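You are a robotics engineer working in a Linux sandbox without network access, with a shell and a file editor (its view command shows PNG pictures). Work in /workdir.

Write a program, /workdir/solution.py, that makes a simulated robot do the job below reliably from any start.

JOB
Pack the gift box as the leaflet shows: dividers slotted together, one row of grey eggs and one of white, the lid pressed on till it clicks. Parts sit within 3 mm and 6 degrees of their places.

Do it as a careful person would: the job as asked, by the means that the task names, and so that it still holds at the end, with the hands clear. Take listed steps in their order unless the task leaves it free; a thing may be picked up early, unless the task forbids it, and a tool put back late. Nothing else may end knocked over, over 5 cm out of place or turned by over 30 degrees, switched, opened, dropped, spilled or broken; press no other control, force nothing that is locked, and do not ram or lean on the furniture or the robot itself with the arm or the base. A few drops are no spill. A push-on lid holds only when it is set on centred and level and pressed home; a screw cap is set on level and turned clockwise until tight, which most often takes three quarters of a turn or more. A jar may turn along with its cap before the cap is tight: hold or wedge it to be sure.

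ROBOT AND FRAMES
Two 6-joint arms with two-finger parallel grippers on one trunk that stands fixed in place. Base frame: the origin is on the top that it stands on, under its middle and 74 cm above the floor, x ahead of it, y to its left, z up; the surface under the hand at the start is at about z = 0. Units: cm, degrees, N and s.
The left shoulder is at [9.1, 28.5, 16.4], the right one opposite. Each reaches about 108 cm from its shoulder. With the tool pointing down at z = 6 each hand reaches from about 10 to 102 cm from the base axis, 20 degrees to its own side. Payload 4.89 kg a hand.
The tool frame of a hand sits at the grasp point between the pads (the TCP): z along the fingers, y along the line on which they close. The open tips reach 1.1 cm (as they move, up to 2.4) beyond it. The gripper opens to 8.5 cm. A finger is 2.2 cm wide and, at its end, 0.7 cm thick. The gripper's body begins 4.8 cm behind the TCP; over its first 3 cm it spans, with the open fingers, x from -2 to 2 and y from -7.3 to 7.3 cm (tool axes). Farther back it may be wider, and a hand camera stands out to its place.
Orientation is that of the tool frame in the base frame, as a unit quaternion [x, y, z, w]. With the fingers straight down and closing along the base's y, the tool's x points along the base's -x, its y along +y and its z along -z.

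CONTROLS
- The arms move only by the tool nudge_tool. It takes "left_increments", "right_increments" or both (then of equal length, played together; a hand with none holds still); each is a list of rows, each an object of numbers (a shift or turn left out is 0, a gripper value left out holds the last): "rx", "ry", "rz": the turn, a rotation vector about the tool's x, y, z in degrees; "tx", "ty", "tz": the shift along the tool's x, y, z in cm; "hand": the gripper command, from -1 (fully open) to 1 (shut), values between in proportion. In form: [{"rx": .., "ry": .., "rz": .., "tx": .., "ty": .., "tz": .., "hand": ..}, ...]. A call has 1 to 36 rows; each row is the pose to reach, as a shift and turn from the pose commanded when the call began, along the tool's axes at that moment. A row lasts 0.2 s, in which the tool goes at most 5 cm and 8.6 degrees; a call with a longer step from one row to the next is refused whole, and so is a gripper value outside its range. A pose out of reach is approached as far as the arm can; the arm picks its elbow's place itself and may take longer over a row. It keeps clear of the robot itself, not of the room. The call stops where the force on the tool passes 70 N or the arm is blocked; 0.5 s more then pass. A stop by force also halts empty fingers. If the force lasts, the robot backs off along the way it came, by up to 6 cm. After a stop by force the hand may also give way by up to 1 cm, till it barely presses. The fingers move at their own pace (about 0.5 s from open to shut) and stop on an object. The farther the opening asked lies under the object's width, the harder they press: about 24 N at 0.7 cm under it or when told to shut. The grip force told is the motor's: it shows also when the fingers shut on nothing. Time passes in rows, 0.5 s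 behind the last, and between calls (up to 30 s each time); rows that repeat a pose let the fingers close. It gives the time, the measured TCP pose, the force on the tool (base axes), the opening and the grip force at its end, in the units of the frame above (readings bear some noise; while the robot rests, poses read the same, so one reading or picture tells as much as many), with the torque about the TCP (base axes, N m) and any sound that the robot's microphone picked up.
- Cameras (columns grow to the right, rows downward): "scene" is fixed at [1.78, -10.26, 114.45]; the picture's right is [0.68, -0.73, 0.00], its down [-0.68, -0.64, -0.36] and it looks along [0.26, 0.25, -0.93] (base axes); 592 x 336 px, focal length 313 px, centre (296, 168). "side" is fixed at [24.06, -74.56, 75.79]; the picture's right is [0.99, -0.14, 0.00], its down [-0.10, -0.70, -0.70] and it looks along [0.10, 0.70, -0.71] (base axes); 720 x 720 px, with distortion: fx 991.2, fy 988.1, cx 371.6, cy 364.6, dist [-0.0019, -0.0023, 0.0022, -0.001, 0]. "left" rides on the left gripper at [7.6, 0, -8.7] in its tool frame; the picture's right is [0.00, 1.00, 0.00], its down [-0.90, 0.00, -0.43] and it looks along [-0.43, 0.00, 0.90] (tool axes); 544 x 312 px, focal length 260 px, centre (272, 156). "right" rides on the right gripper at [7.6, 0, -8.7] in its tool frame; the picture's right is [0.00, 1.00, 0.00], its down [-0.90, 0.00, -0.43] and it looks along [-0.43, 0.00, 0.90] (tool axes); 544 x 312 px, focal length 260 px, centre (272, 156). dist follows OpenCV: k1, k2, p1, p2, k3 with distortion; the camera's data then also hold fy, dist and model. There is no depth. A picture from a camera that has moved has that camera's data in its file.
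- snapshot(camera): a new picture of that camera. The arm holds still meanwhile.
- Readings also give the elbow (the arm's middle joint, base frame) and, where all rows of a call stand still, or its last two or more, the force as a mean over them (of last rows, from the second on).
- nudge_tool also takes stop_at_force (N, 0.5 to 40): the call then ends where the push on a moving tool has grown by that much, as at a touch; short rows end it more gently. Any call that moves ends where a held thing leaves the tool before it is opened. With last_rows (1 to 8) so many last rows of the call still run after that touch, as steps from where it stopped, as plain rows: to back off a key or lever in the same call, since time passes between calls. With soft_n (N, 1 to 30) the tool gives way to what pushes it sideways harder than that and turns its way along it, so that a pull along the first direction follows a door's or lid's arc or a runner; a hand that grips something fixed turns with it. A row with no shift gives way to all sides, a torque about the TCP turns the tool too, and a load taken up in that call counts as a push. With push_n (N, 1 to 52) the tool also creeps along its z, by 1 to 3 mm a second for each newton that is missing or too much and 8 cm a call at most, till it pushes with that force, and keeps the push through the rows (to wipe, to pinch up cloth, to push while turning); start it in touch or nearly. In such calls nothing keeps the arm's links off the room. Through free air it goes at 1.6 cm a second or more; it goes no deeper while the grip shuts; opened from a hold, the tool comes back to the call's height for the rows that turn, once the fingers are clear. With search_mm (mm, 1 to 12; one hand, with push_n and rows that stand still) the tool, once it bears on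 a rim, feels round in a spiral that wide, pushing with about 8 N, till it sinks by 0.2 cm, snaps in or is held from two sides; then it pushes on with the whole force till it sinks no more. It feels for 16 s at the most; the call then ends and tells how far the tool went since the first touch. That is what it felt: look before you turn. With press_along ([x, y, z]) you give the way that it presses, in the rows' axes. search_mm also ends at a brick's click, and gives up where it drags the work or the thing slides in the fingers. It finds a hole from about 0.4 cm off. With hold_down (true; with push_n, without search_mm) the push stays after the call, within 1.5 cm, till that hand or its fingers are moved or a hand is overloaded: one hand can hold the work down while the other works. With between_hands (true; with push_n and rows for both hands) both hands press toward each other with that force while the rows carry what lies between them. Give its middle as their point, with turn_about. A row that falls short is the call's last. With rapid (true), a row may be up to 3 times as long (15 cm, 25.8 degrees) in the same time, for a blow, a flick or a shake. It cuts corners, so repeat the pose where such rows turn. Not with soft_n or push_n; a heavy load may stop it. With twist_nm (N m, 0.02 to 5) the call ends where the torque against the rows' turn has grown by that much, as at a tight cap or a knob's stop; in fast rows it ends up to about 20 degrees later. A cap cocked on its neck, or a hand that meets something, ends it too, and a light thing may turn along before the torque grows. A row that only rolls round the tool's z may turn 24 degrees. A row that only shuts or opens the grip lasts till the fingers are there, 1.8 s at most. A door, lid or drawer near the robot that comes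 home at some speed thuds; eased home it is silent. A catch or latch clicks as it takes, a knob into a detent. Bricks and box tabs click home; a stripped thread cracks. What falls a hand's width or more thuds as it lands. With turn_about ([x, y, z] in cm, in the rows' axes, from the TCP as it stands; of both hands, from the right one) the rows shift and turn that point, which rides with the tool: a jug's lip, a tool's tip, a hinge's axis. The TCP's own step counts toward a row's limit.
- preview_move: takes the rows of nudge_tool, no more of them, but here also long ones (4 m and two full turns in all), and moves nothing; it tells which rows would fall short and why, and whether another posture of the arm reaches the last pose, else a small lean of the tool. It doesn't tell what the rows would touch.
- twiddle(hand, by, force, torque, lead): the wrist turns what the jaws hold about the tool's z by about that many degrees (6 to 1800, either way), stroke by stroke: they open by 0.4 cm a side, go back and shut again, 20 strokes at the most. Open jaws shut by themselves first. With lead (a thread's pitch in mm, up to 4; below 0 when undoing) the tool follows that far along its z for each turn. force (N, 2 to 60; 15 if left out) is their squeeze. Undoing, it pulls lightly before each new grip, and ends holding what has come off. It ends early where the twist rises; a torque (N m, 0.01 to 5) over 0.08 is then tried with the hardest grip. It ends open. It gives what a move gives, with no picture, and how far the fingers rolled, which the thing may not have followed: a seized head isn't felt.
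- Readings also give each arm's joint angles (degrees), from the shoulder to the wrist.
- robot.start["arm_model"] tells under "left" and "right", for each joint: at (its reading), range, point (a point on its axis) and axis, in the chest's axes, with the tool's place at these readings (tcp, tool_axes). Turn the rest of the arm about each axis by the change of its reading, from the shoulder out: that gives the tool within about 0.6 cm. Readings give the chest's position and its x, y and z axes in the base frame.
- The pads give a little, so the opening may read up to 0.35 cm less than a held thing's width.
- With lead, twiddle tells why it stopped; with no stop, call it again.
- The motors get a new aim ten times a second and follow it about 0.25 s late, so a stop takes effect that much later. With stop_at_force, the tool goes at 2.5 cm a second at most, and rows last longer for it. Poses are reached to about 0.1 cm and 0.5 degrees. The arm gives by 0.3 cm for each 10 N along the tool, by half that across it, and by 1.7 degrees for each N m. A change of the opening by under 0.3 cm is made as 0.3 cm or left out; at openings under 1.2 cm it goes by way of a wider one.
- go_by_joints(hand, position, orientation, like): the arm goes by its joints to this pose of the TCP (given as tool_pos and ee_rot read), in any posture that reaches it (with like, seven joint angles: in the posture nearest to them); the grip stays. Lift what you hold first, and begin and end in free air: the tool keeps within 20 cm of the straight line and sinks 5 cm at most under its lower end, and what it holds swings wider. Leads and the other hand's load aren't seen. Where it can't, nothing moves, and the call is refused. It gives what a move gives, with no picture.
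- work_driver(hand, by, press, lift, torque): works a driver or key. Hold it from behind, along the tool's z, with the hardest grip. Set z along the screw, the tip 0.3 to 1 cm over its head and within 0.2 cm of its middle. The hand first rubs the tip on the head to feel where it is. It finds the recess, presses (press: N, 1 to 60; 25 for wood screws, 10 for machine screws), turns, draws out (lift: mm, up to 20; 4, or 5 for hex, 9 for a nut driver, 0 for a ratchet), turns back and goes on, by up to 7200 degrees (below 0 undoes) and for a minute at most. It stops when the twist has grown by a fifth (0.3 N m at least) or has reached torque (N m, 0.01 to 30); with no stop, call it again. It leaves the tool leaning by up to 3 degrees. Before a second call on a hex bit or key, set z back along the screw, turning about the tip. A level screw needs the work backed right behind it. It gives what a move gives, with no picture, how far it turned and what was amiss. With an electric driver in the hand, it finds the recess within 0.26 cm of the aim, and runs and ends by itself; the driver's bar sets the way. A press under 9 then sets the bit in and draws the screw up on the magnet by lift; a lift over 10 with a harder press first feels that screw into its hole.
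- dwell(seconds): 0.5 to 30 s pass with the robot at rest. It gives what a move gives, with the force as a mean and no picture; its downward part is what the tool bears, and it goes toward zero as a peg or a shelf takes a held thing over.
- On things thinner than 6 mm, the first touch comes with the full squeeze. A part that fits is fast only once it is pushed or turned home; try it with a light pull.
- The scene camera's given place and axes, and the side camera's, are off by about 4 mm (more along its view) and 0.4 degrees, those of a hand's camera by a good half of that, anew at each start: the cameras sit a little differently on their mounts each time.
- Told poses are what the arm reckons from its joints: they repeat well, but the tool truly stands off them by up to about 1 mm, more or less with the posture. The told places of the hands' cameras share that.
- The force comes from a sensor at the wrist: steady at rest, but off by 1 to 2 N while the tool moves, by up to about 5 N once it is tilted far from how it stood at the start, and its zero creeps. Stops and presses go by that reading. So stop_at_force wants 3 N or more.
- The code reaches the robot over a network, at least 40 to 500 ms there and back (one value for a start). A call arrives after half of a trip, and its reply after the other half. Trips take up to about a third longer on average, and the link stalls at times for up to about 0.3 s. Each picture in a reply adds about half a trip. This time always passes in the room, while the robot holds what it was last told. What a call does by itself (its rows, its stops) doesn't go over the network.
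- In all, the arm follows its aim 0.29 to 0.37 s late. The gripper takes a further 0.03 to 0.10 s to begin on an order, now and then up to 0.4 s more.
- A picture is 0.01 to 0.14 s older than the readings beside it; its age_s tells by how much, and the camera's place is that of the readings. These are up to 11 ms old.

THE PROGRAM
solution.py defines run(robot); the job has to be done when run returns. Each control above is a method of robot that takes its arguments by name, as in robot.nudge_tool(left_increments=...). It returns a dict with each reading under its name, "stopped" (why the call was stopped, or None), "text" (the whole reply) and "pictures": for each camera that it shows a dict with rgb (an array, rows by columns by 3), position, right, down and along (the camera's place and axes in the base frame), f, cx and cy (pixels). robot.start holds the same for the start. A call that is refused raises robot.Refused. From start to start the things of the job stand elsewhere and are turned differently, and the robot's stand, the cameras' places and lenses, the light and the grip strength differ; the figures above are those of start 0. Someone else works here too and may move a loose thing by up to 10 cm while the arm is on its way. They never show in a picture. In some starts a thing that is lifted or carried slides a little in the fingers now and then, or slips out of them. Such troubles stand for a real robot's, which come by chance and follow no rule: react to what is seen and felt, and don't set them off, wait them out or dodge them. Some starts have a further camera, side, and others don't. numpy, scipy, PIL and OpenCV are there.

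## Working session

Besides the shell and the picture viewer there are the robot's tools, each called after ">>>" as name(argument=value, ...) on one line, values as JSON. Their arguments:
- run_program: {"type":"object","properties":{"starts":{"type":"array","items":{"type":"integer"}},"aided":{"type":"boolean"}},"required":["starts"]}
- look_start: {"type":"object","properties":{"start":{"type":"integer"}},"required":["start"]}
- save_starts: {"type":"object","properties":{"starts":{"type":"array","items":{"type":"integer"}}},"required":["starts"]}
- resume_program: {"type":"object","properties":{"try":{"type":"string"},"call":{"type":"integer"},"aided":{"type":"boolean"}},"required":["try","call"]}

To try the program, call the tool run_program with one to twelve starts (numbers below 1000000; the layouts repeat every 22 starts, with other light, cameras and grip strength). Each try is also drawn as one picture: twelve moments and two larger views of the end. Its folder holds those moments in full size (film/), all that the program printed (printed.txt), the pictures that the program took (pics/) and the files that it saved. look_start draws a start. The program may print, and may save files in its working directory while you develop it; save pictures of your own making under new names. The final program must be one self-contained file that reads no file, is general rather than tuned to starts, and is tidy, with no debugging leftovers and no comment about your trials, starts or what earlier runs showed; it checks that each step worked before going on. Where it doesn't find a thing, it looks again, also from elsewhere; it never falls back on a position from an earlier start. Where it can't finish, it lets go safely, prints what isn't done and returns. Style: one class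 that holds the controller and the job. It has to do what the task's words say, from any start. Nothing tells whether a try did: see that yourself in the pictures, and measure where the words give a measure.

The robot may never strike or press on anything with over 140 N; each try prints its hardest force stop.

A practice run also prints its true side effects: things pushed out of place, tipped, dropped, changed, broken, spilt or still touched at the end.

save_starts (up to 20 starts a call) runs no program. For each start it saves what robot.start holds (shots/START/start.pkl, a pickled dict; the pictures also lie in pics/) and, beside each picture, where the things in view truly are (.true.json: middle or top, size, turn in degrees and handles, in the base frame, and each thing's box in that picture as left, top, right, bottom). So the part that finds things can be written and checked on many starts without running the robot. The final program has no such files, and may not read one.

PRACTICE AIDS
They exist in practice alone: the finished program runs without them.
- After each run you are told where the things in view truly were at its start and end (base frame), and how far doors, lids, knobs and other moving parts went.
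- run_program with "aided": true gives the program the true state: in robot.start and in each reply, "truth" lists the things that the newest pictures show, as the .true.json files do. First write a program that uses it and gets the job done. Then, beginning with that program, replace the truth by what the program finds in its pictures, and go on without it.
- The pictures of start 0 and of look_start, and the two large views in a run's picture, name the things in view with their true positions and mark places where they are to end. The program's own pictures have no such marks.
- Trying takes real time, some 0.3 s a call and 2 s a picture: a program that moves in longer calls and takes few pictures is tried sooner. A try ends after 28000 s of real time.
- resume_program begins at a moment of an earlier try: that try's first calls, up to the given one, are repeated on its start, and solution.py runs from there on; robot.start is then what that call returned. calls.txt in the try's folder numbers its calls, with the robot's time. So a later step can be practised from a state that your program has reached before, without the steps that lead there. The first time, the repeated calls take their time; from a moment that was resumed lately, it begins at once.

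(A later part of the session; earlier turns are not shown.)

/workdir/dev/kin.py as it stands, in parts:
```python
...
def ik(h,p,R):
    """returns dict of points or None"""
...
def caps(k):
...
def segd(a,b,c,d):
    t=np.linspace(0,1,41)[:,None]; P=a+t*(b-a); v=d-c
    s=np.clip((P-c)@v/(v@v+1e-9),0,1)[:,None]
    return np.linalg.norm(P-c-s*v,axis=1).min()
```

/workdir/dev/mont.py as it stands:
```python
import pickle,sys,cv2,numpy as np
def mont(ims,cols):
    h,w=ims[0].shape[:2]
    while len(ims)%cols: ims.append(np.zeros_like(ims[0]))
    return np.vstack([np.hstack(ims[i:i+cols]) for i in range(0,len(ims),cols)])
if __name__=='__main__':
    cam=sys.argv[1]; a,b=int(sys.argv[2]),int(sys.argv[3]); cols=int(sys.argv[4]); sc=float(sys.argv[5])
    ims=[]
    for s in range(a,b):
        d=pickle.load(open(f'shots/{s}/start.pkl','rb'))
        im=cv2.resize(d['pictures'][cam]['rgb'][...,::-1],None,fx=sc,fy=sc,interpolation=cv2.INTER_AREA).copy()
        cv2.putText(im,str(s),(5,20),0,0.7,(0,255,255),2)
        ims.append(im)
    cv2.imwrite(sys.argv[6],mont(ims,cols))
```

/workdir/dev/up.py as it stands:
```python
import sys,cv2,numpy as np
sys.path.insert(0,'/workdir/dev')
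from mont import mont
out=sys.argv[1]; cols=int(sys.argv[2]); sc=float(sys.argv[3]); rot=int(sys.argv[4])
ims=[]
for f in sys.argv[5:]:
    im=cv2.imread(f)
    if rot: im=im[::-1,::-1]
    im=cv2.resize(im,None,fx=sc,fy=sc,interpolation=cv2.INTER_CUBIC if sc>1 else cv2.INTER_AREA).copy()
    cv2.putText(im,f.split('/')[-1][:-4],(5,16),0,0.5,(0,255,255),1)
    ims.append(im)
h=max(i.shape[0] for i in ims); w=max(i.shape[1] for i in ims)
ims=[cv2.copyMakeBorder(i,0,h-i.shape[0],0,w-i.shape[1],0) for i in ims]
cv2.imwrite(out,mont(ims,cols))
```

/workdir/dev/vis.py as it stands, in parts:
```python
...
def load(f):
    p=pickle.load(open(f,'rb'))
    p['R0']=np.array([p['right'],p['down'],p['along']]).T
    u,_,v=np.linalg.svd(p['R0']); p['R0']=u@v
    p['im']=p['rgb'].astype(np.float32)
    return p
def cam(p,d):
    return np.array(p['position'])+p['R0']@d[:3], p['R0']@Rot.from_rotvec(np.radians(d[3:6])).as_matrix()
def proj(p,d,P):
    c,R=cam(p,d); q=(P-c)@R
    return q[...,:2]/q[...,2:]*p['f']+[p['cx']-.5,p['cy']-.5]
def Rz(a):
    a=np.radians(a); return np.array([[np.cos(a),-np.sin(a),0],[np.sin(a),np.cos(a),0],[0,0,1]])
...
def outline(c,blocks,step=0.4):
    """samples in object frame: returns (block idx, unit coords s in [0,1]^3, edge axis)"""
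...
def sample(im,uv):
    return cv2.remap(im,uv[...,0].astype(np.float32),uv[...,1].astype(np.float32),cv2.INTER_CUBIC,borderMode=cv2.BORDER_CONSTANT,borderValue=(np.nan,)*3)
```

```bash
cd /workdir; cat > dev/probe_an.py <<'E'
import sys,pickle,re; sys.path.insert(0,'/workdir/dev')
from kin import *
log=pickle.load(open(sys.argv[1],'rb'))
own=[(a,b) for a in ('w1','w2','w3','jaws','tips','cam') for b in ('base','shoulder','upper')]+[(a,'fore') for a in ('jaws','cam','tips')]
for i,l in enumerate(log):
    m=re.search(r'\(row (\d+): ([^;]*);',l['text'])
    h=l['h']; o='left' if h=='right' else 'right'
    r=int(m.group(1))-1 if m else len(l['poses'])-1
    k=ik(h,*l['poses'][r])
    if k is None: print(i,'noik',l['text'][:60]); continue
    C=caps(k); D=caps(ik(o,*l['other']))
    a=min((segd(*C[a][:2],*C[b][:2])-C[a][2]-C[b][2],a,b) for a,b in own)
    b=min((segd(*C[a][:2],*D[b][:2])-C[a][2]-D[b][2],a,b) for a in C for b in D)
    print(i,r,(m.group(2)[-16:] if m else 'ok'),np.round(k['p'],0),'dW%.0f j2 %.0f j4 %.0f j7 %.0f'%(np.hypot(*(k['W']-k['B'])[:2]),k['j2'],k['j4'],k['j7']),'%.1f %s %s'%a,'| %.1f %s %s'%b if i>60 else '')
E
python3 dev/probe_an.py runs/005_start2/probe.pkl; cd runs/005_start2; python3 ../../dev/up.py ../../dev/m1.png 2 1.3 1 post0.png post1.png
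```

```text
0 17 the robot's body [ 25. -29.   4.] dW23 j2 -30 j4 160 j7 0 2.8 cam shoulder 
1 17 the robot's body [ 25. -29.   4.] dW23 j2 -30 j4 160 j7 45 2.8 w1 base 
2 17 the robot's body [ 25. -29.   4.] dW23 j2 -30 j4 160 j7 90 2.8 w1 base 
3 17 the robot's body [ 25. -29.   4.] dW23 j2 -30 j4 160 j7 150 2.8 w1 base 
4 17 the robot's body [ 25. -29.   4.] dW23 j2 -30 j4 160 j7 -45 2.8 w1 base 
5 17 the robot's body [ 25. -29.   4.] dW23 j2 -30 j4 160 j7 -90 2.8 w1 base 
6 17 the robot's body [ 25. -29.   4.] dW23 j2 -30 j4 160 j7 -150 2.8 w1 base 
7 20 the robot's body [ 22. -29.  12.] dW21 j2 -50 j4 151 j7 0 1.3 cam shoulder 
8 23 the robot's body [ 19. -29.  12.] dW19 j2 -58 j4 152 j7 45 0.7 cam shoulder 
9 20 the robot's body [ 22. -29.  12.] dW21 j2 -50 j4 151 j7 90 2.8 jaws shoulder 
10 24 the robot's body [ 18. -29.  12.] dW18 j2 -61 j4 152 j7 150 1.1 jaws shoulder 
11 23 the robot's body [ 19. -29.  12.] dW19 j2 -58 j4 152 j7 -45 1.1 jaws shoulder 
12 20 the robot's body [ 22. -29.  12.] dW21 j2 -50 j4 151 j7 -90 2.8 jaws shoulder 
13 24 the robot's body [ 18. -29.  12.] dW18 j2 -61 j4 152 j7 -150 1.3 jaws shoulder 
14 29 the robot's body [ 13. -29.  22.] dW15 j2 -68 j4 137 j7 0 1.7 tips shoulder 
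15 25 the robot's body [ 17. -29.  22.] dW17 j2 -61 j4 137 j7 45 2.6 tips shoulder 
16 24 the robot's body [ 18. -29.  22.] dW18 j2 -59 j4 137 j7 90 2.3 tips shoulder 
17 27 the robot's body [ 15. -29.  22.] dW16 j2 -65 j4 137 j7 150 1.6 tips shoulder 
18 26 the robot's body [ 16. -29.  22.] dW17 j2 -63 j4 137 j7 -45 1.7 tips shoulder 
19 24 the robot's body [ 18. -29.  22.] dW18 j2 -59 j4 137 j7 -90 2.3 tips shoulder 
20 27 the robot's body [ 15. -29.  22.] dW16 j2 -65 j4 137 j7 -150 1.8 tips shoulder 
21 24 the robot's body [ 21. -38.  10.] dW26 j2 -30 j4 147 j7 -21 1.4 cam shoulder 
22 17 the robot's body [ 28. -35.  13.] dW17 j2 -66 j4 153 j7 74 -0.1 jaws shoulder 
23 24 the robot's body [ 21. -39.  12.] dW27 j2 -31 j4 144 j7 -131 2.8 tips shoulder 
24 14 the robot's body [ 31. -40.   5.] dW23 j2 -32 j4 159 j7 144 3.0 w1 base 
25 17 the robot's body [ 28. -38.   3.] dW24 j2 -23 j4 161 j7 -100 2.2 w2 upper 
26 20 at the shoulder) [ 25. -39.   7.] dW32 j2 -13 j4 143 j7 177 9.3 tips base 
27 23 the robot's body [ 22. -40.  11.] dW24 j2 -38 j4 148 j7 14 0.8 cam shoulder 
28 3 the robot's body [ 42. -40.   6.] dW25 j2 -13 j4 161 j7 34 2.0 w2 upper 
29 19 the robot's body [ 26. -41.   9.] dW21 j2 -48 j4 156 j7 -26 1.1 cam shoulder 
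30 25 the robot's body [ 20. -39.  13.] dW20 j2 -53 j4 150 j7 -64 0.6 jaws shoulder 
31 25 the robot's body [ 20. -42.  12.] dW21 j2 -48 j4 154 j7 -78 1.4 jaws shoulder 
32 6 the robot's body [ 39. -45.   5.] dW26 j2 -6 j4 160 j7 11 2.4 w2 upper 
33 17 the robot's body [ 28. -41.   7.] dW24 j2 -35 j4 153 j7 -25 1.5 cam shoulder 
34 24 the robot's body [ 21. -43.  10.] dW20 j2 -48 j4 158 j7 -85 1.8 jaws shoulder 
35 25 the robot's body [ 20. -41.  10.] dW19 j2 -58 j4 156 j7 154 1.4 jaws shoulder 
36 12 the robot's body [ 33. -39.   8.] dW22 j2 -39 j4 157 j7 111 1.0 jaws shoulder 
37 18 the robot's body [ 27. -40.  11.] dW20 j2 -52 j4 152 j7 47 1.1 cam shoulder 
38 11 the robot's body [ 34. -35.  11.] dW18 j2 -58 j4 158 j7 114 1.4 jaws shoulder 
39 23 the robot's body [ 22. -37.  13.] dW19 j2 -53 j4 159 j7 121 2.7 jaws base 
40 25 the robot's body [ 20. -39.  14.] dW21 j2 -47 j4 153 j7 -118 2.1 jaws shoulder 
41 10 the robot's body [ 35. -42.   8.] dW24 j2 -23 j4 160 j7 -60 2.3 w2 upper 
42 11 the robot's body [ 34. -35.   9.] dW24 j2 -17 j4 161 j7 -22 2.0 w2 upper 
43 22 the robot's body [ 23. -38.  10.] dW26 j2 -33 j4 147 j7 -120 3.3 jaws shoulder 
44 13 the robot's body [ 32. -44.   9.] dW24 j2 -21 j4 160 j7 140 2.1 w2 upper 
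45 1 the robot's body [ 44. -42.   7.] dW26 j2 1 j4 160 j7 1 2.8 w2 shoulder 
46 7 the robot's body [ 38. -41.   6.] dW25 j2 -11 j4 161 j7 139 2.1 w2 upper 
47 10 the robot's body [ 35. -41.   9.] dW21 j2 -44 j4 159 j7 63 3.0 w1 base 
48 23 the robot's body [ 22. -41.   8.] dW22 j2 -42 j4 154 j7 139 1.4 jaws shoulder 
49 5 the robot's body [ 40. -39.   9.] dW23 j2 -24 j4 160 j7 53 2.3 w2 upper 
50 25 the robot's body [ 20. -39.  13.] dW23 j2 -42 j4 147 j7 -127 2.2 jaws shoulder 
51 21 the robot's body [ 24. -42.   3.] dW27 j2 -17 j4 152 j7 7 1.4 cam shoulder 
52 15 the robot's body [ 30. -44.  11.] dW22 j2 -36 j4 159 j7 149 2.8 w1 base 
53 15 the robot's body [ 30. -36.   7.] dW22 j2 -40 j4 157 j7 16 0.3 cam shoulder 
54 9 the robot's body [ 36. -38.   6.] dW25 j2 -10 j4 161 j7 -58 1.8 w2 upper 
55 11 the robot's body [ 34. -33.   7.] dW23 j2 -28 j4 161 j7 164 2.1 w2 upper 
56 13 the robot's body [ 32. -36.  12.] dW23 j2 -40 j4 150 j7 112 1.4 jaws shoulder 
57 16 the robot's body [ 29. -37.  12.] dW24 j2 -39 j4 146 j7 -27 2.9 jaws shoulder 
58 5 the robot's body [ 40. -36.   5.] dW26 j2 2 j4 160 j7 -22 2.4 w2 shoulder 
59 18 the robot's body [ 27. -35.   5.] dW23 j2 -30 j4 160 j7 12 2.6 w1 base 
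60 26 the robot's body [ 19. -40.   9.] dW20 j2 -52 j4 157 j7 -137 1.4 jaws shoulder 
61 30 the robot's body [-2. -9. 13.] dW34 j2 -17 j4 137 j7 -98 15.7 w2 upper | 27.3 w3 upper
62 35 ok [ -8. -15.  21.] dW30 j2 -31 j4 131 j7 -13 13.6 cam fore | 32.6 w3 elbow
63 28 the robot's body [ 0. -5. 19.] dW38 j2 -15 j4 126 j7 33 10.5 cam fore | 21.6 w3 upper
64 25 the robot's body [ 3. -5.  5.] dW37 j2 -1 j4 141 j7 34 10.4 cam fore | 24.1 w3 upper
65 29 the robot's body [-1.  9. 31.] dW52 j2 1 j4 94 j7 -34 14.7 cam fore | 5.8 w3 elbow
66 35 ok [ -8. -15.  32.] dW30 j2 -31 j4 116 j7 -122 17.7 jaws fore | 31.6 w3 elbow
67 35 ok [ -8. -12.  31.] dW33 j2 -27 j4 116 j7 -5 13.2 cam fore | 28.4 w3 elbow
68 24 the robot's body [ 5.  0. 25.] dW42 j2 -11 j4 115 j7 -60 15.3 jaws fore | 15.1 w3 elbow
69 26 the robot's body [ 2.  0. 19.] dW42 j2 -8 j4 121 j7 45 10.1 cam fore | 16.8 w3 upper
70 27 the robot's body [ 1. 14.  9.] dW56 j2 17 j4 109 j7 45 10.1 cam fore | 6.3 w3 upper
71 24 the robot's body [5. 1. 9.] dW43 j2 2 j4 129 j7 88 11.5 cam fore | 16.0 jaws shoulder
72 22 et the other arm [ 7. 11. 29.] dW53 j2 3 j4 96 j7 4 12.4 cam fore | 4.6 w3 elbow
73 25 the robot's body [ 3. -5.  5.] dW37 j2 -2 j4 141 j7 59 10.1 cam fore | 23.7 jaws shoulder
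74 31 the robot's body [-3. -3. 35.] dW41 j2 -15 j4 103 j7 36 10.4 cam fore | 17.9 w3 elbow
75 33 the robot's body [-6. 10. 31.] dW53 j2 4 j4 92 j7 -128 17.7 jaws fore | 7.2 w3 elbow
76 29 the robot's body [-1. -7. 29.] dW36 j2 -22 j4 117 j7 -65 15.4 jaws fore | 22.1 w3 elbow
77 35 ok [ -8. -14.  15.] dW31 j2 -24 j4 139 j7 -55 15.0 w2 upper | 33.3 w3 upper
78 29 the robot's body [-1. 11. 16.] dW54 j2 10 j4 107 j7 -143 17.4 jaws fore | 7.6 w3 upper
79 26 the robot's body [ 2. 15.  7.] dW57 j2 20 j4 109 j7 22 11.1 cam fore | 5.3 w3 upper
80 17 et the other arm [13. 13. 30.] dW56 j2 7 j4 90 j7 -32 14.6 cam fore | 2.8 jaws upper
81 23 the robot's body [ 6.  2. 19.] dW44 j2 -5 j4 118 j7 41 10.2 cam fore | 14.4 w3 upper
82 33 the robot's body [-6.  9. 31.] dW52 j2 2 j4 94 j7 13 11.7 cam fore | 8.2 w3 elbow
83 35 ok [ -8. -15.  21.] dW30 j2 -30 j4 132 j7 -130 16.9 tips shoulder | 32.6 w3 elbow
84 26 the robot's body [ 2.  2. 18.] dW44 j2 -5 j4 120 j7 -39 15.0 cam fore | 15.1 w3 upper
85 26 the robot's body [ 2. 10.  7.] dW52 j2 15 j4 117 j7 76 10.7 cam fore | 9.8 jaws shoulder
86 31 the robot's body [-3.  6. 32.] dW49 j2 -3 j4 97 j7 -11 13.5 cam fore | 10.0 w3 elbow
87 30 the robot's body [-2. 10. 21.] dW52 j2 5 j4 105 j7 46 10.1 cam fore | 8.3 w3 upper
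88 30 the robot's body [-2. -4. 35.] dW39 j2 -18 j4 104 j7 -61 15.3 jaws fore | 19.4 w3 elbow
89 35 ok [ -8. -13.  27.] dW32 j2 -28 j4 122 j7 -50 15.1 jaws fore | 29.8 w3 elbow
90 31 the robot's body [-3. 11. 26.] dW54 j2 5 j4 97 j7 -81 15.9 jaws fore | 6.1 w3 elbow
91 12 et the other arm [24. 21. 13.] dW65 j2 27 j4 90 j7 -10 13.5 cam fore | 0.5 jaws shoulder
92 16 et the other arm [27. 20.  9.] dW66 j2 30 j4 92 j7 -79 15.8 jaws fore | 0.5 cam shoulder
93 18 et the other arm [18. 19. 19.] dW62 j2 19 j4 90 j7 -81 15.9 jaws fore | -0.6 cam upper
94 19 et the other arm [22. 24. 18.] dW68 j2 27 j4 81 j7 57 10.1 cam fore | 1.5 tips shoulder
95 35 ok [32. 44.  3.] dW90 j2 70 j4 24 j7 40 10.3 cam fore | 6.5 w3 cam
96 16 et the other arm [28. 24.  4.] dW69 j2 37 j4 87 j7 -64 15.3 jaws fore | -0.2 cam shoulder
97 35 ok [35. 37. 19.] dW84 j2 53 j4 36 j7 -86 16.1 jaws fore | 3.5 w3 w2
98 20 et the other arm [25. 25.  8.] dW70 j2 35 j4 84 j7 41 10.2 cam fore | -0.3 jaws shoulder
99 19 et the other arm [23. 19. 17.] dW64 j2 22 j4 90 j7 12 11.8 cam fore | 2.8 tips shoulder
100 35 ok [49. 37.  3.] dW89 j2 69 j4 28 j7 21 11.2 cam fore | 4.6 w3 tips
101 noik right hand would fall short: row 36 (row 36: joint 3 at its 
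102 35 ok [26. 41. 15.] dW86 j2 57 j4 34 j7 -108 17.1 jaws fore | 4.6 jaws shoulder
103 11 et the other arm [27. 21.  4.] dW66 j2 34 j4 93 j7 -76 15.7 jaws fore | -0.2 cam shoulder
104 noik right hand would fall short: row 33, 34, 35, 36 (row 33: joi
105 noik right hand would fall short: row 30, 31, 32, 33, 34, 35, 36 
106 25 et the other arm [25. 27.  6.] dW72 j2 38 j4 82 j7 48 10.1 cam fore | 0.6 jaws shoulder
107 19 et the other arm [16. 18.  6.] dW61 j2 26 j4 102 j7 88 11.5 cam fore | 0.4 jaws shoulder
108 17 et the other arm [22. 25. 20.] dW69 j2 27 j4 78 j7 -64 15.4 jaws fore | -1.9 cam upper
109 noik right hand would fall short: row 31, 32, 33, 34, 35, 36 (row
110 35 ok [32. 40. 17.] dW86 j2 58 j4 28 j7 55 10.1 cam fore | 3.7 w3 w2
111 13 et the other arm [25. 20. 12.] dW65 j2 26 j4 92 j7 -69 15.5 jaws fore | 2.1 cam shoulder
112 15 et the other arm [22. 22. 12.] dW66 j2 28 j4 89 j7 31 10.6 cam fore | -0.1 jaws shoulder
113 noik every row is in reach
114 17 et the other arm [24. 20. 12.] dW64 j2 26 j4 93 j7 -16 13.7 cam fore | 0.3 jaws shoulder
115 35 ok [34. 43. 15.] dW89 j2 70 j4 8 j7 -78 15.8 jaws fore | 1.3 w3 cam
116 18 et the other arm [24. 19. 17.] dW63 j2 22 j4 90 j7 -10 13.4 cam fore | 2.8 tips shoulder
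117 22 et the other arm [25. 29. 15.] dW73 j2 35 j4 72 j7 69 10.4 cam fore | 0.8 jaws shoulder
118 16 et the other arm [23. 21. 13.] dW65 j2 26 j4 91 j7 92 11.9 cam fore | 3.1 jaws shoulder
119 noik right hand would fall short: row 34, 35, 36 (row 34: joint 3
120 22 et the other arm [29. 27. 13.] dW73 j2 35 j4 75 j7 -77 15.7 jaws fore | 1.6 cam shoulder
```

View /workdir/dev/m1.png

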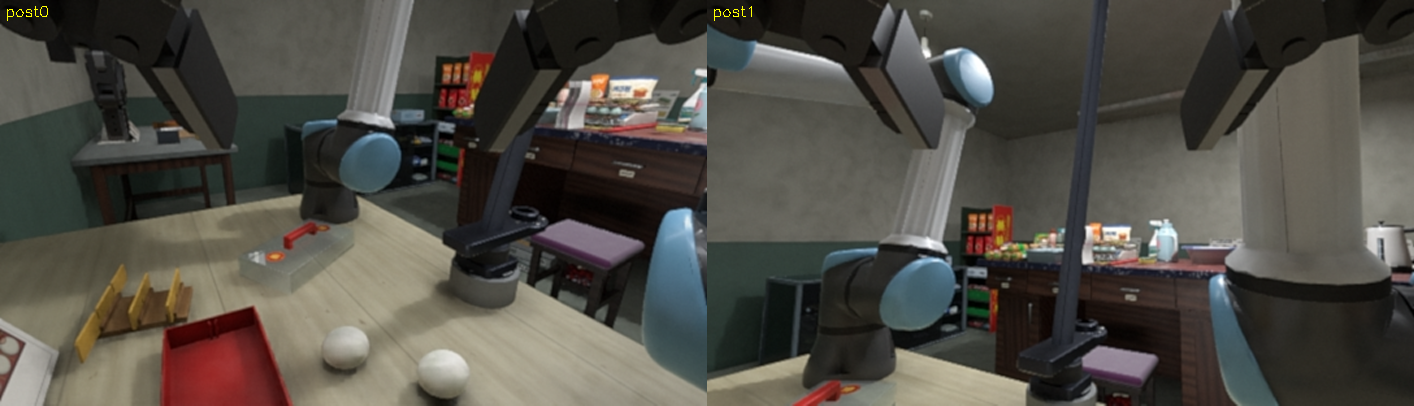

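```bash
cd /workdir; cat > dev/post.py <<'E'
import sys; sys.path.insert(0,'/workdir/dev')
from vis import *
from mont import mont
def P(p):
    p=dict(p); p['R0']=np.array([p['right'],p['down'],p['along']]).T; return p
ps=[P(pickle.load(open(f'shots/{s}/start.pkl','rb'))['pictures'][c]) for s,c in [(1,'side'),(2,'side'),(3,'side'),(0,'scene'),(6,'scene'),(7,'scene')]]+[load('runs/005_start2/post0.pkl'),load('runs/005_start2/post1.pkl')]
import itertools
ims=[]
for p in ps:
    c=proj(p,np.zeros(6),np.array([-3,0,9.])); dist=np.linalg.norm(np.array(p['position'])-[-3,0,9]); half=int(17*p['f']/dist); sc=450/(2*half)
    M=np.array([[sc,0,-(c[0]-half)*sc],[0,sc,-(c[1]-half)*sc]])
    im=cv2.warpAffine(p['rgb'][...,::-1],M,(450,450),flags=cv2.INTER_CUBIC); im=cv2.convertScaleAbs(im,alpha=1.5)
    def line(A,col=(0,255,255)):
        uv=proj(p,np.zeros(6),np.array(A,float))@M[:,:2].T+M[:,2]; cv2.polylines(im,[uv.round().astype(np.int32)],False,col,1)
    t=np.linspace(0,2*np.pi,30)
    for z in (0,3.5): line(np.c_[-3.5+4.5*np.cos(t),4.5*np.sin(t),z+0*t])
    for z in (9.5,): line([[5,-2.3,z],[5,2.3,z],[-10,2.3,z],[-10,-2.3,z],[5,-2.3,z]],(0,255,0))
    line([[-3,0,9],[-15,0,60]],(0,0,255))
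    ims.append(im)
cv2.imwrite('dev/m1.png',mont(ims,4))
E
python3 dev/post.py
```

```text
(no output)
```

View /workdir/dev/m1.png

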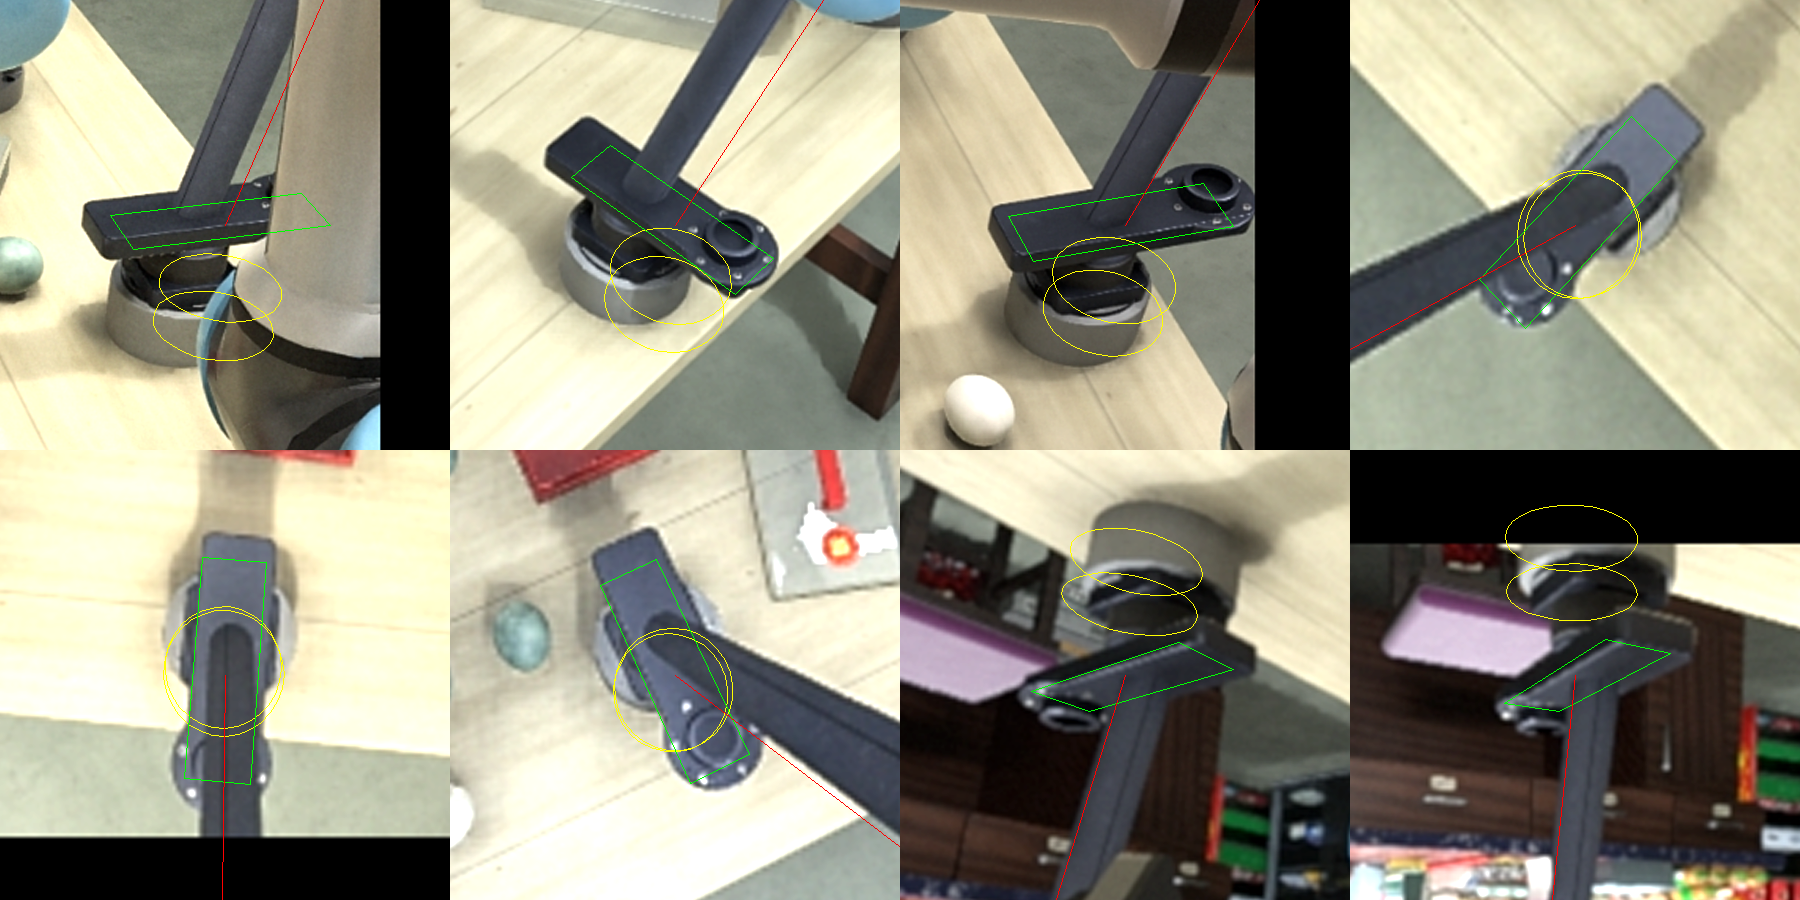

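```bash
cd /workdir; cat > dev/gfit.py <<'E'
import sys,glob; sys.path.insert(0,'/workdir/dev')
from vis import *
FEAT={'red':np.array([1,-1.08,0]),'yellow':np.array([0,1,-1.24]),'warm':np.array([1,0,-1.])}
THR={'red':(0.15,0.08),'yellow':(0.15,0.12),'warm':(0.16,0.12)}
def measure(p,d,P,T,N,colour,rng,w=2.0):
    uv=proj(p,d,P); t=proj(p,d,P+0.01*T)-uv
    n=t[:,::-1]*[1,-1]; n/=np.linalg.norm(n,axis=1,keepdims=True)+1e-12
    n*=np.sign(((proj(p,d,P+0.01*N)-uv)*n).sum(1,keepdims=True))
    s=np.arange(-rng-3,rng+3.01,0.25)
    pr=sample(p['im'],uv[:,None]+n[:,None]*s[None,:,None])
    f=pr@FEAT[colour]; ch=f/(pr.sum(2)+20); K=len(s)-24; k=int(w*4)
    gr=np.nan_to_num(f[:,8:8+K]-f[:,16:16+K])
    ok=(ch[:,12-k:12-k+K]>THR[colour][0])&(ch[:,24:]<THR[colour][1])&(pr[:,24:].sum(2)>130)
    g2=np.where(ok,gr,0); i=g2.argmax(1); r=np.arange(len(i))
    good=(g2[r,i]>8)&(i>0)&(i<K-1); i=np.clip(i,1,K-2)
    good&=(gr[r,i]>=gr[r,i-1])&(gr[r,i]>=gr[r,i+1])
    sub=0.5*(gr[r,i-1]-gr[r,i+1])/(gr[r,i-1]-2*gr[r,i]+gr[r,i+1]-1e-9)
    return good,uv+n*(s[12+i]+0.25*sub)[:,None],n
def frame(x):
    return Rz(x[3])@Rot.from_euler('xy',x[4:6],degrees=True).as_matrix() if len(x)>4 else Rz(x[3]), np.array(x[:3])
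def bundle(ps,model,x,free,rngs=(8,4,2.5,2),show=None,verbose=True):
    """model(x)-> d, bias, [(R,t,blocks,discs,colour)]"""
    x=np.array(x,float)
    def pts(o,S):
        R,t,blocks,discs,col=o
        if S.ndim==2:
            B=np.array(blocks); k=S[:,0].astype(int); return (B[k,0]+S[:,1:4]*(B[k,1]-B[k,0]))@R.T+t
        c,r=discs[int(S[0])]; a=S[1:]; return (c+r*np.c_[np.cos(a),np.sin(a),0*a])@R.T+t
    for rng in rngs:
        d,bias,objs=model(x); obs=[]
        for p in ps:
            c,_=cam(p,d)
            for oi,o in enumerate(objs):
                R,t,blocks,discs,col=o
                if blocks:
                    S=outline(R.T@(c-t),blocks,0.25); g,uv,n=measure(p,d,pts(o,S),np.eye(3)[S[:,4].astype(int)]@R.T,S[:,5:8]@R.T,col,rng)
                    obs.append((p,oi,S[g],uv[g],n[g]))
                for di in range(len(discs)):
                    a=np.linspace(0,2*np.pi,40,endpoint=False); N=np.c_[np.cos(a),np.sin(a),0*a]
                    g,uv,n=measure(p,d,pts(o,np.r_[di,a]),np.cross([0,0,1],N)@R.T,N@R.T,'warm',rng)
                    obs.append((p,oi,np.r_[di,a[g]],uv[g],n[g]))
        def res(y):
            z=x.copy(); z[free]=y; d,bias,objs=model(z)
            return np.concatenate([((proj(p,d,pts(objs[oi],S))-uv)*n).sum(1)+bias for p,oi,S,uv,n in obs])
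        r=least_squares(res,x[free],loss='cauchy',f_scale=rng/6); x[free]=r.x
    if verbose: print(np.round(x,3).tolist(),len(r.fun),np.median(np.abs(r.fun)))
    return x
E
cat > dev/fitdiv.py <<'E'
import sys; sys.path.insert(0,'/workdir/dev')
from gfit import *
A=np.array
run='runs/004_start2'
d=A([.19,.235,.186,.012,-.225,-.104])
ps=[load(f) for f in sorted(glob.glob(run+'/div*.pkl'))]
def model(x):
    L,S,T,H,sl,sw=x[18:24]
    long=[(A([-L/2,-T/2,-H]),A([L/2,T/2,-H/2]))]+[(A([a,-T/2,-H/2]),A([b,T/2,0])) for a,b in ((-L/2,-sl-sw/2),(-sl+sw/2,sl-sw/2),(sl+sw/2,L/2))]
    short=[(A([-S/2,-T/2,-H]),A([S/2,T/2,0]))]
    return d,x[24],[(*frame(x[6*i:6*i+6]),b,[],'yellow') for i,b in enumerate((long,short,short))]
x=[50.4,-20.6,3.8,-101,0,0,46.2,-19.8,3.8,-101,0,0,42.1,-19,3.8,-101,0,0,18.5,10,.3,2.8,3.1,.4,0]
bundle(ps,model,x,[0,1,2,3,4,6,7,8,9,10,12,13,14,15,16,18,19,22,23,24],(4,3,2.5,2))
bundle(ps,model,x,[0,1,3,6,7,9,12,13,15],(4,3,2.5,2))
for p in ps: bundle([p],model,x,[0,1,3,6,7,9,12,13,15],(4,3,2.5,2))
ps=[load(f) for f in sorted(glob.glob(run+'/lid*.pkl'))]
def model(x):
    L,W,Ht,Hb,leg,Hl,sx,sr=x[4:12]
    b=[(A([-L/2,-W/2,Hb]),A([L/2,W/2,Ht])),(A([-L/2,-W/2,Hl]),A([-L/2+leg,W/2,Hb])),(A([L/2-leg,-W/2,Hl]),A([L/2,W/2,Hb]))]
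    return d,x[12],[(*frame(x[:4]),b,[(A([s*sx,0,Hl]),sr) for s in (-1,1)],'red')]
x=[20.9,-23.4,0,30,8,1.4,6.2,5.2,1,3.8,6.8,1.6,0]
x=bundle(ps,model,x,[0,1,3,4,5,6,7,8,9,10,11],(8,4,3,2.5,2))
for p in ps: bundle([p],model,x,[0,1,3],(4,3,2.5,2))
E
python3 dev/fitdiv.py | cut -c1-190
```

```text
[50.516, -20.627, 3.812, -100.844, -1.193, 0.0, 46.222, -19.792, 4.342, -100.972, 2.947, 0.0, 42.146, -19.023, 3.838, -101.092, 3.561, 0.0, 18.507, 10.002, 0.3, 2.8, 3.151, 0.35, -0.88] 432 
[50.563, -20.643, 3.8, -100.895, 0.0, 0.0, 46.691, -19.896, 3.8, -101.196, 0.0, 0.0, 42.104, -18.938, 3.8, -99.942, 0.0, 0.0, 18.5, 10.0, 0.3, 2.8, 3.1, 0.4, 0.0] 469 0.41115593915753135
[50.926, -20.645, 3.8, -103.486, 0.0, 0.0, 46.669, -20.028, 3.8, -100.832, 0.0, 0.0, 46.367, 2.809, 3.8, -101.083, 0.0, 0.0, 18.5, 10.0, 0.3, 2.8, 3.1, 0.4, 0.0] 65 0.25530715915684876
[50.472, -20.624, 3.8, -99.845, 0.0, 0.0, 46.508, -19.853, 3.8, -100.799, 0.0, 0.0, 42.32, -19.054, 3.8, -101.188, 0.0, 0.0, 18.5, 10.0, 0.3, 2.8, 3.1, 0.4, 0.0] 60 0.12797920445493433
[50.243, -20.61, 3.8, -97.053, 0.0, 0.0, 85.164, 97.399, 3.8, -104.074, 0.0, 0.0, 42.103, -18.917, 3.8, -100.706, 0.0, 0.0, 18.5, 10.0, 0.3, 2.8, 3.1, 0.4, 0.0] 35 0.10164474319228363
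[58.172, 71.007, 3.8, 85.428, 0.0, 0.0, 33.815, -84.309, 3.8, -280.915, 0.0, 0.0, 42.1, -19.0, 3.8, -101.0, 0.0, 0.0, 18.5, 10.0, 0.3, 2.8, 3.1, 0.4, 0.0] 27 0.1662216862241621
[41.648, -65.403, 3.8, -280.989, 0.0, 0.0, 46.2, -19.8, 3.8, -101.0, 0.0, 0.0, 33.548, -62.996, 3.8, -101.01, 0.0, 0.0, 18.5, 10.0, 0.3, 2.8, 3.1, 0.4, 0.0] 0 nan
[50.61, -20.557, 3.8, -101.134, 0.0, 0.0, 46.2, -19.8, 3.8, -101.0, 0.0, 0.0, 36.582, -47.372, 3.8, -100.561, 0.0, 0.0, 18.5, 10.0, 0.3, 2.8, 3.1, 0.4, 0.0] 9 0.07398853934473348
[50.342, -19.407, 3.8, -104.632, 0.0, 0.0, 258.471, 1057.076, 3.8, -5.267, 0.0, 0.0, 41.869, -18.821, 3.8, -101.16, 0.0, 0.0, 18.5, 10.0, 0.3, 2.8, 3.1, 0.4, 0.0] 26 0.21852002862365735
[51.077, -20.941, 3.8, -109.016, 0.0, 0.0, 46.232, -19.733, 3.8, -99.75, 0.0, 0.0, 42.083, -18.93, 3.8, -99.455, 0.0, 0.0, 18.5, 10.0, 0.3, 2.8, 3.1, 0.4, 0.0] 37 0.13592900373737188
[50.636, -20.529, 3.8, -100.03, 0.0, 0.0, 46.2, -19.8, 3.8, -101.0, 0.0, 0.0, 2408.323, 12140.302, 3.8, -193.995, 0.0, 0.0, 18.5, 10.0, 0.3, 2.8, 3.1, 0.4, 0.0] 13 0.12349815692343916
[50.933, -20.922, 3.8, -101.04, 0.0, 0.0, 11.188, 106.151, 3.8, -75.125, 0.0, 0.0, 43.153, -15.148, 3.8, -100.57, 0.0, 0.0, 18.5, 10.0, 0.3, 2.8, 3.1, 0.4, 0.0] 41 0.16177342670495756
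[50.511, -20.67, 3.8, -101.125, 0.0, 0.0, 46.642, -20.152, 3.8, -101.372, 0.0, 0.0, -18.727, -346.399, 3.8, -248.617, 0.0, 0.0, 18.5, 10.0, 0.3, 2.8, 3.1, 0.4, 0.0] 58 0.24430227381699046
[22.593, -166.82, 3.8, -280.992, 0.0, 0.0, 46.2, -19.8, 3.8, -101.0, 0.0, 0.0, 42.1, -19.0, 3.8, -101.0, 0.0, 0.0, 18.5, 10.0, 0.3, 2.8, 3.1, 0.4, 0.0] 0 nan
[60.864, 33.178, 3.8, -100.842, 0.0, 0.0, 46.2, -19.8, 3.8, -101.0, 0.0, 0.0, 42.1, -19.0, 3.8, -101.0, 0.0, 0.0, 18.5, 10.0, 0.3, 2.8, 3.1, 0.4, 0.0] 0 nan
[50.832, -20.569, 3.8, -102.955, 0.0, 0.0, 46.644, -19.786, 3.8, -102.517, 0.0, 0.0, 48.114, 10.165, 3.8, -100.49, 0.0, 0.0, 18.5, 10.0, 0.3, 2.8, 3.1, 0.4, 0.0] 43 0.3589523379643482
[21.048, -23.449, 0.0, 29.935, 7.791, 1.427, 6.098, 5.206, 0.794, 3.845, 6.793, 1.559, 0.0] 1761 0.23177407956780763
[21.027, -23.448, 0.0, 29.827, 7.791, 1.427, 6.098, 5.206, 0.794, 3.845, 6.793, 1.559, 0.0] 138 0.25517666052831883
[21.057, -23.447, 0.0, 29.942, 7.791, 1.427, 6.098, 5.206, 0.794, 3.845, 6.793, 1.559, 0.0] 133 0.1803280773879451
[21.08, -23.444, 0.0, 30.086, 7.791, 1.427, 6.098, 5.206, 0.794, 3.845, 6.793, 1.559, 0.0] 147 0.20853360310031788
[21.046, -23.474, 0.0, 29.992, 7.791, 1.427, 6.098, 5.206, 0.794, 3.845, 6.793, 1.559, 0.0] 160 0.190213415174885
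[21.024, -23.412, 0.0, 29.853, 7.791, 1.427, 6.098, 5.206, 0.794, 3.845, 6.793, 1.559, 0.0] 137 0.2786188252488553
[21.056, -23.455, 0.0, 30.187, 7.791, 1.427, 6.098, 5.206, 0.794, 3.845, 6.793, 1.559, 0.0] 125 0.2537544106924385
[21.038, -23.438, 0.0, 29.967, 7.791, 1.427, 6.098, 5.206, 0.794, 3.845, 6.793, 1.559, 0.0] 146 0.18617583172255187
[21.052, -23.454, 0.0, 29.913, 7.791, 1.427, 6.098, 5.206, 0.794, 3.845, 6.793, 1.559, 0.0] 152 0.17691954560453713
[21.055, -23.439, 0.0, 29.874, 7.791, 1.427, 6.098, 5.206, 0.794, 3.845, 6.793, 1.559, 0.0] 155 0.14999800087872373
[21.058, -23.476, 0.0, 29.886, 7.791, 1.427, 6.098, 5.206, 0.794, 3.845, 6.793, 1.559, 0.0] 162 0.21302963041805348
[21.046, -23.478, 0.0, 29.865, 7.791, 1.427, 6.098, 5.206, 0.794, 3.845, 6.793, 1.559, 0.0] 158 0.1886873484719435
[21.026, -23.438, 0.0, 29.945, 7.791, 1.427, 6.098, 5.206, 0.794, 3.845, 6.793, 1.559, 0.0] 147 0.16158398682162822
numpy/_core/fromnumeric.py:3860: RuntimeWarning: Mean of empty slice.
  return _methods._mean(a, axis=axis, dtype=dtype,
numpy/_core/_methods.py:144: RuntimeWarning: invalid value encountered in scalar divide
  ret = ret.dtype.type(ret / rcount)
```

```bash
cd /workdir; cat > dev/chroma.py <<'E'
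import sys,cv2,numpy as np
from mont import mont
ims=[]
for f in sys.argv[2:]:
    im=cv2.imread(f)[::-1,::-1].astype(np.float32); B,G,R=im[...,0],im[...,1],im[...,2]; S=im.sum(2)+20
    y=(G-B)/S; r=(R-G)/S
    ims+=[im.astype(np.uint8).copy(),cv2.applyColorMap(np.clip((y+0.05)/0.35*255,0,255).astype(np.uint8),cv2.COLORMAP_TURBO),cv2.applyColorMap(np.clip((r+0.1)/0.35*255,0,255).astype(np.uint8),cv2.COLORMAP_TURBO)]
cv2.imwrite(sys.argv[1],mont(ims,3))
E
cd dev; python3 chroma.py m1.png ../runs/004_start2/div00.png ../runs/004_start2/div04.png ../runs/003_start0/div0.png ../runs/003_start0/box0.png; python3 -c "
import cv2
im=cv2.imread('../runs/004_start2/div04.png')[::-1,::-1,::-1]
print(im[150,268:284]); print(im[100,266:284]); print(im[260,336:362:2])"
```

```text
[[ 85  66  52]
 [ 84  66  51]
 [ 84  65  48]
 [ 83  63  40]
 [101  79  45]
 [133 108  62]
 [147 120  67]
 [150 122  65]
 [150 123  67]
 [140 115  65]
 [105  84  45]
 [ 65  48  22]
 [ 49  35  18]
 [ 49  37  24]
 [ 50  38  26]
 [ 48  37  26]]
[[135 129 109]
 [135 130 110]
 [136 131 111]
 [138 133 112]
 [139 134 113]
 [142 133 110]
 [145 131 100]
 [148 127  84]
 [150 125  71]
 [151 124  68]
 [151 127  75]
 [146 127  87]
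 [140 127  98]
 [135 126 103]
 [133 126 107]
 [134 127 108]
 [133 127 108]
 [132 126 107]]
[[ 85  81  67]
 [ 87  80  63]
 [100  83  51]
 [110  87  42]
 [116  92  43]
 [120  94  45]
 [121  95  44]
 [125  98  45]
 [124  97  45]
 [121  95  41]
 [122  96  45]
 [ 98  79  42]
 [ 47  40  24]]
```

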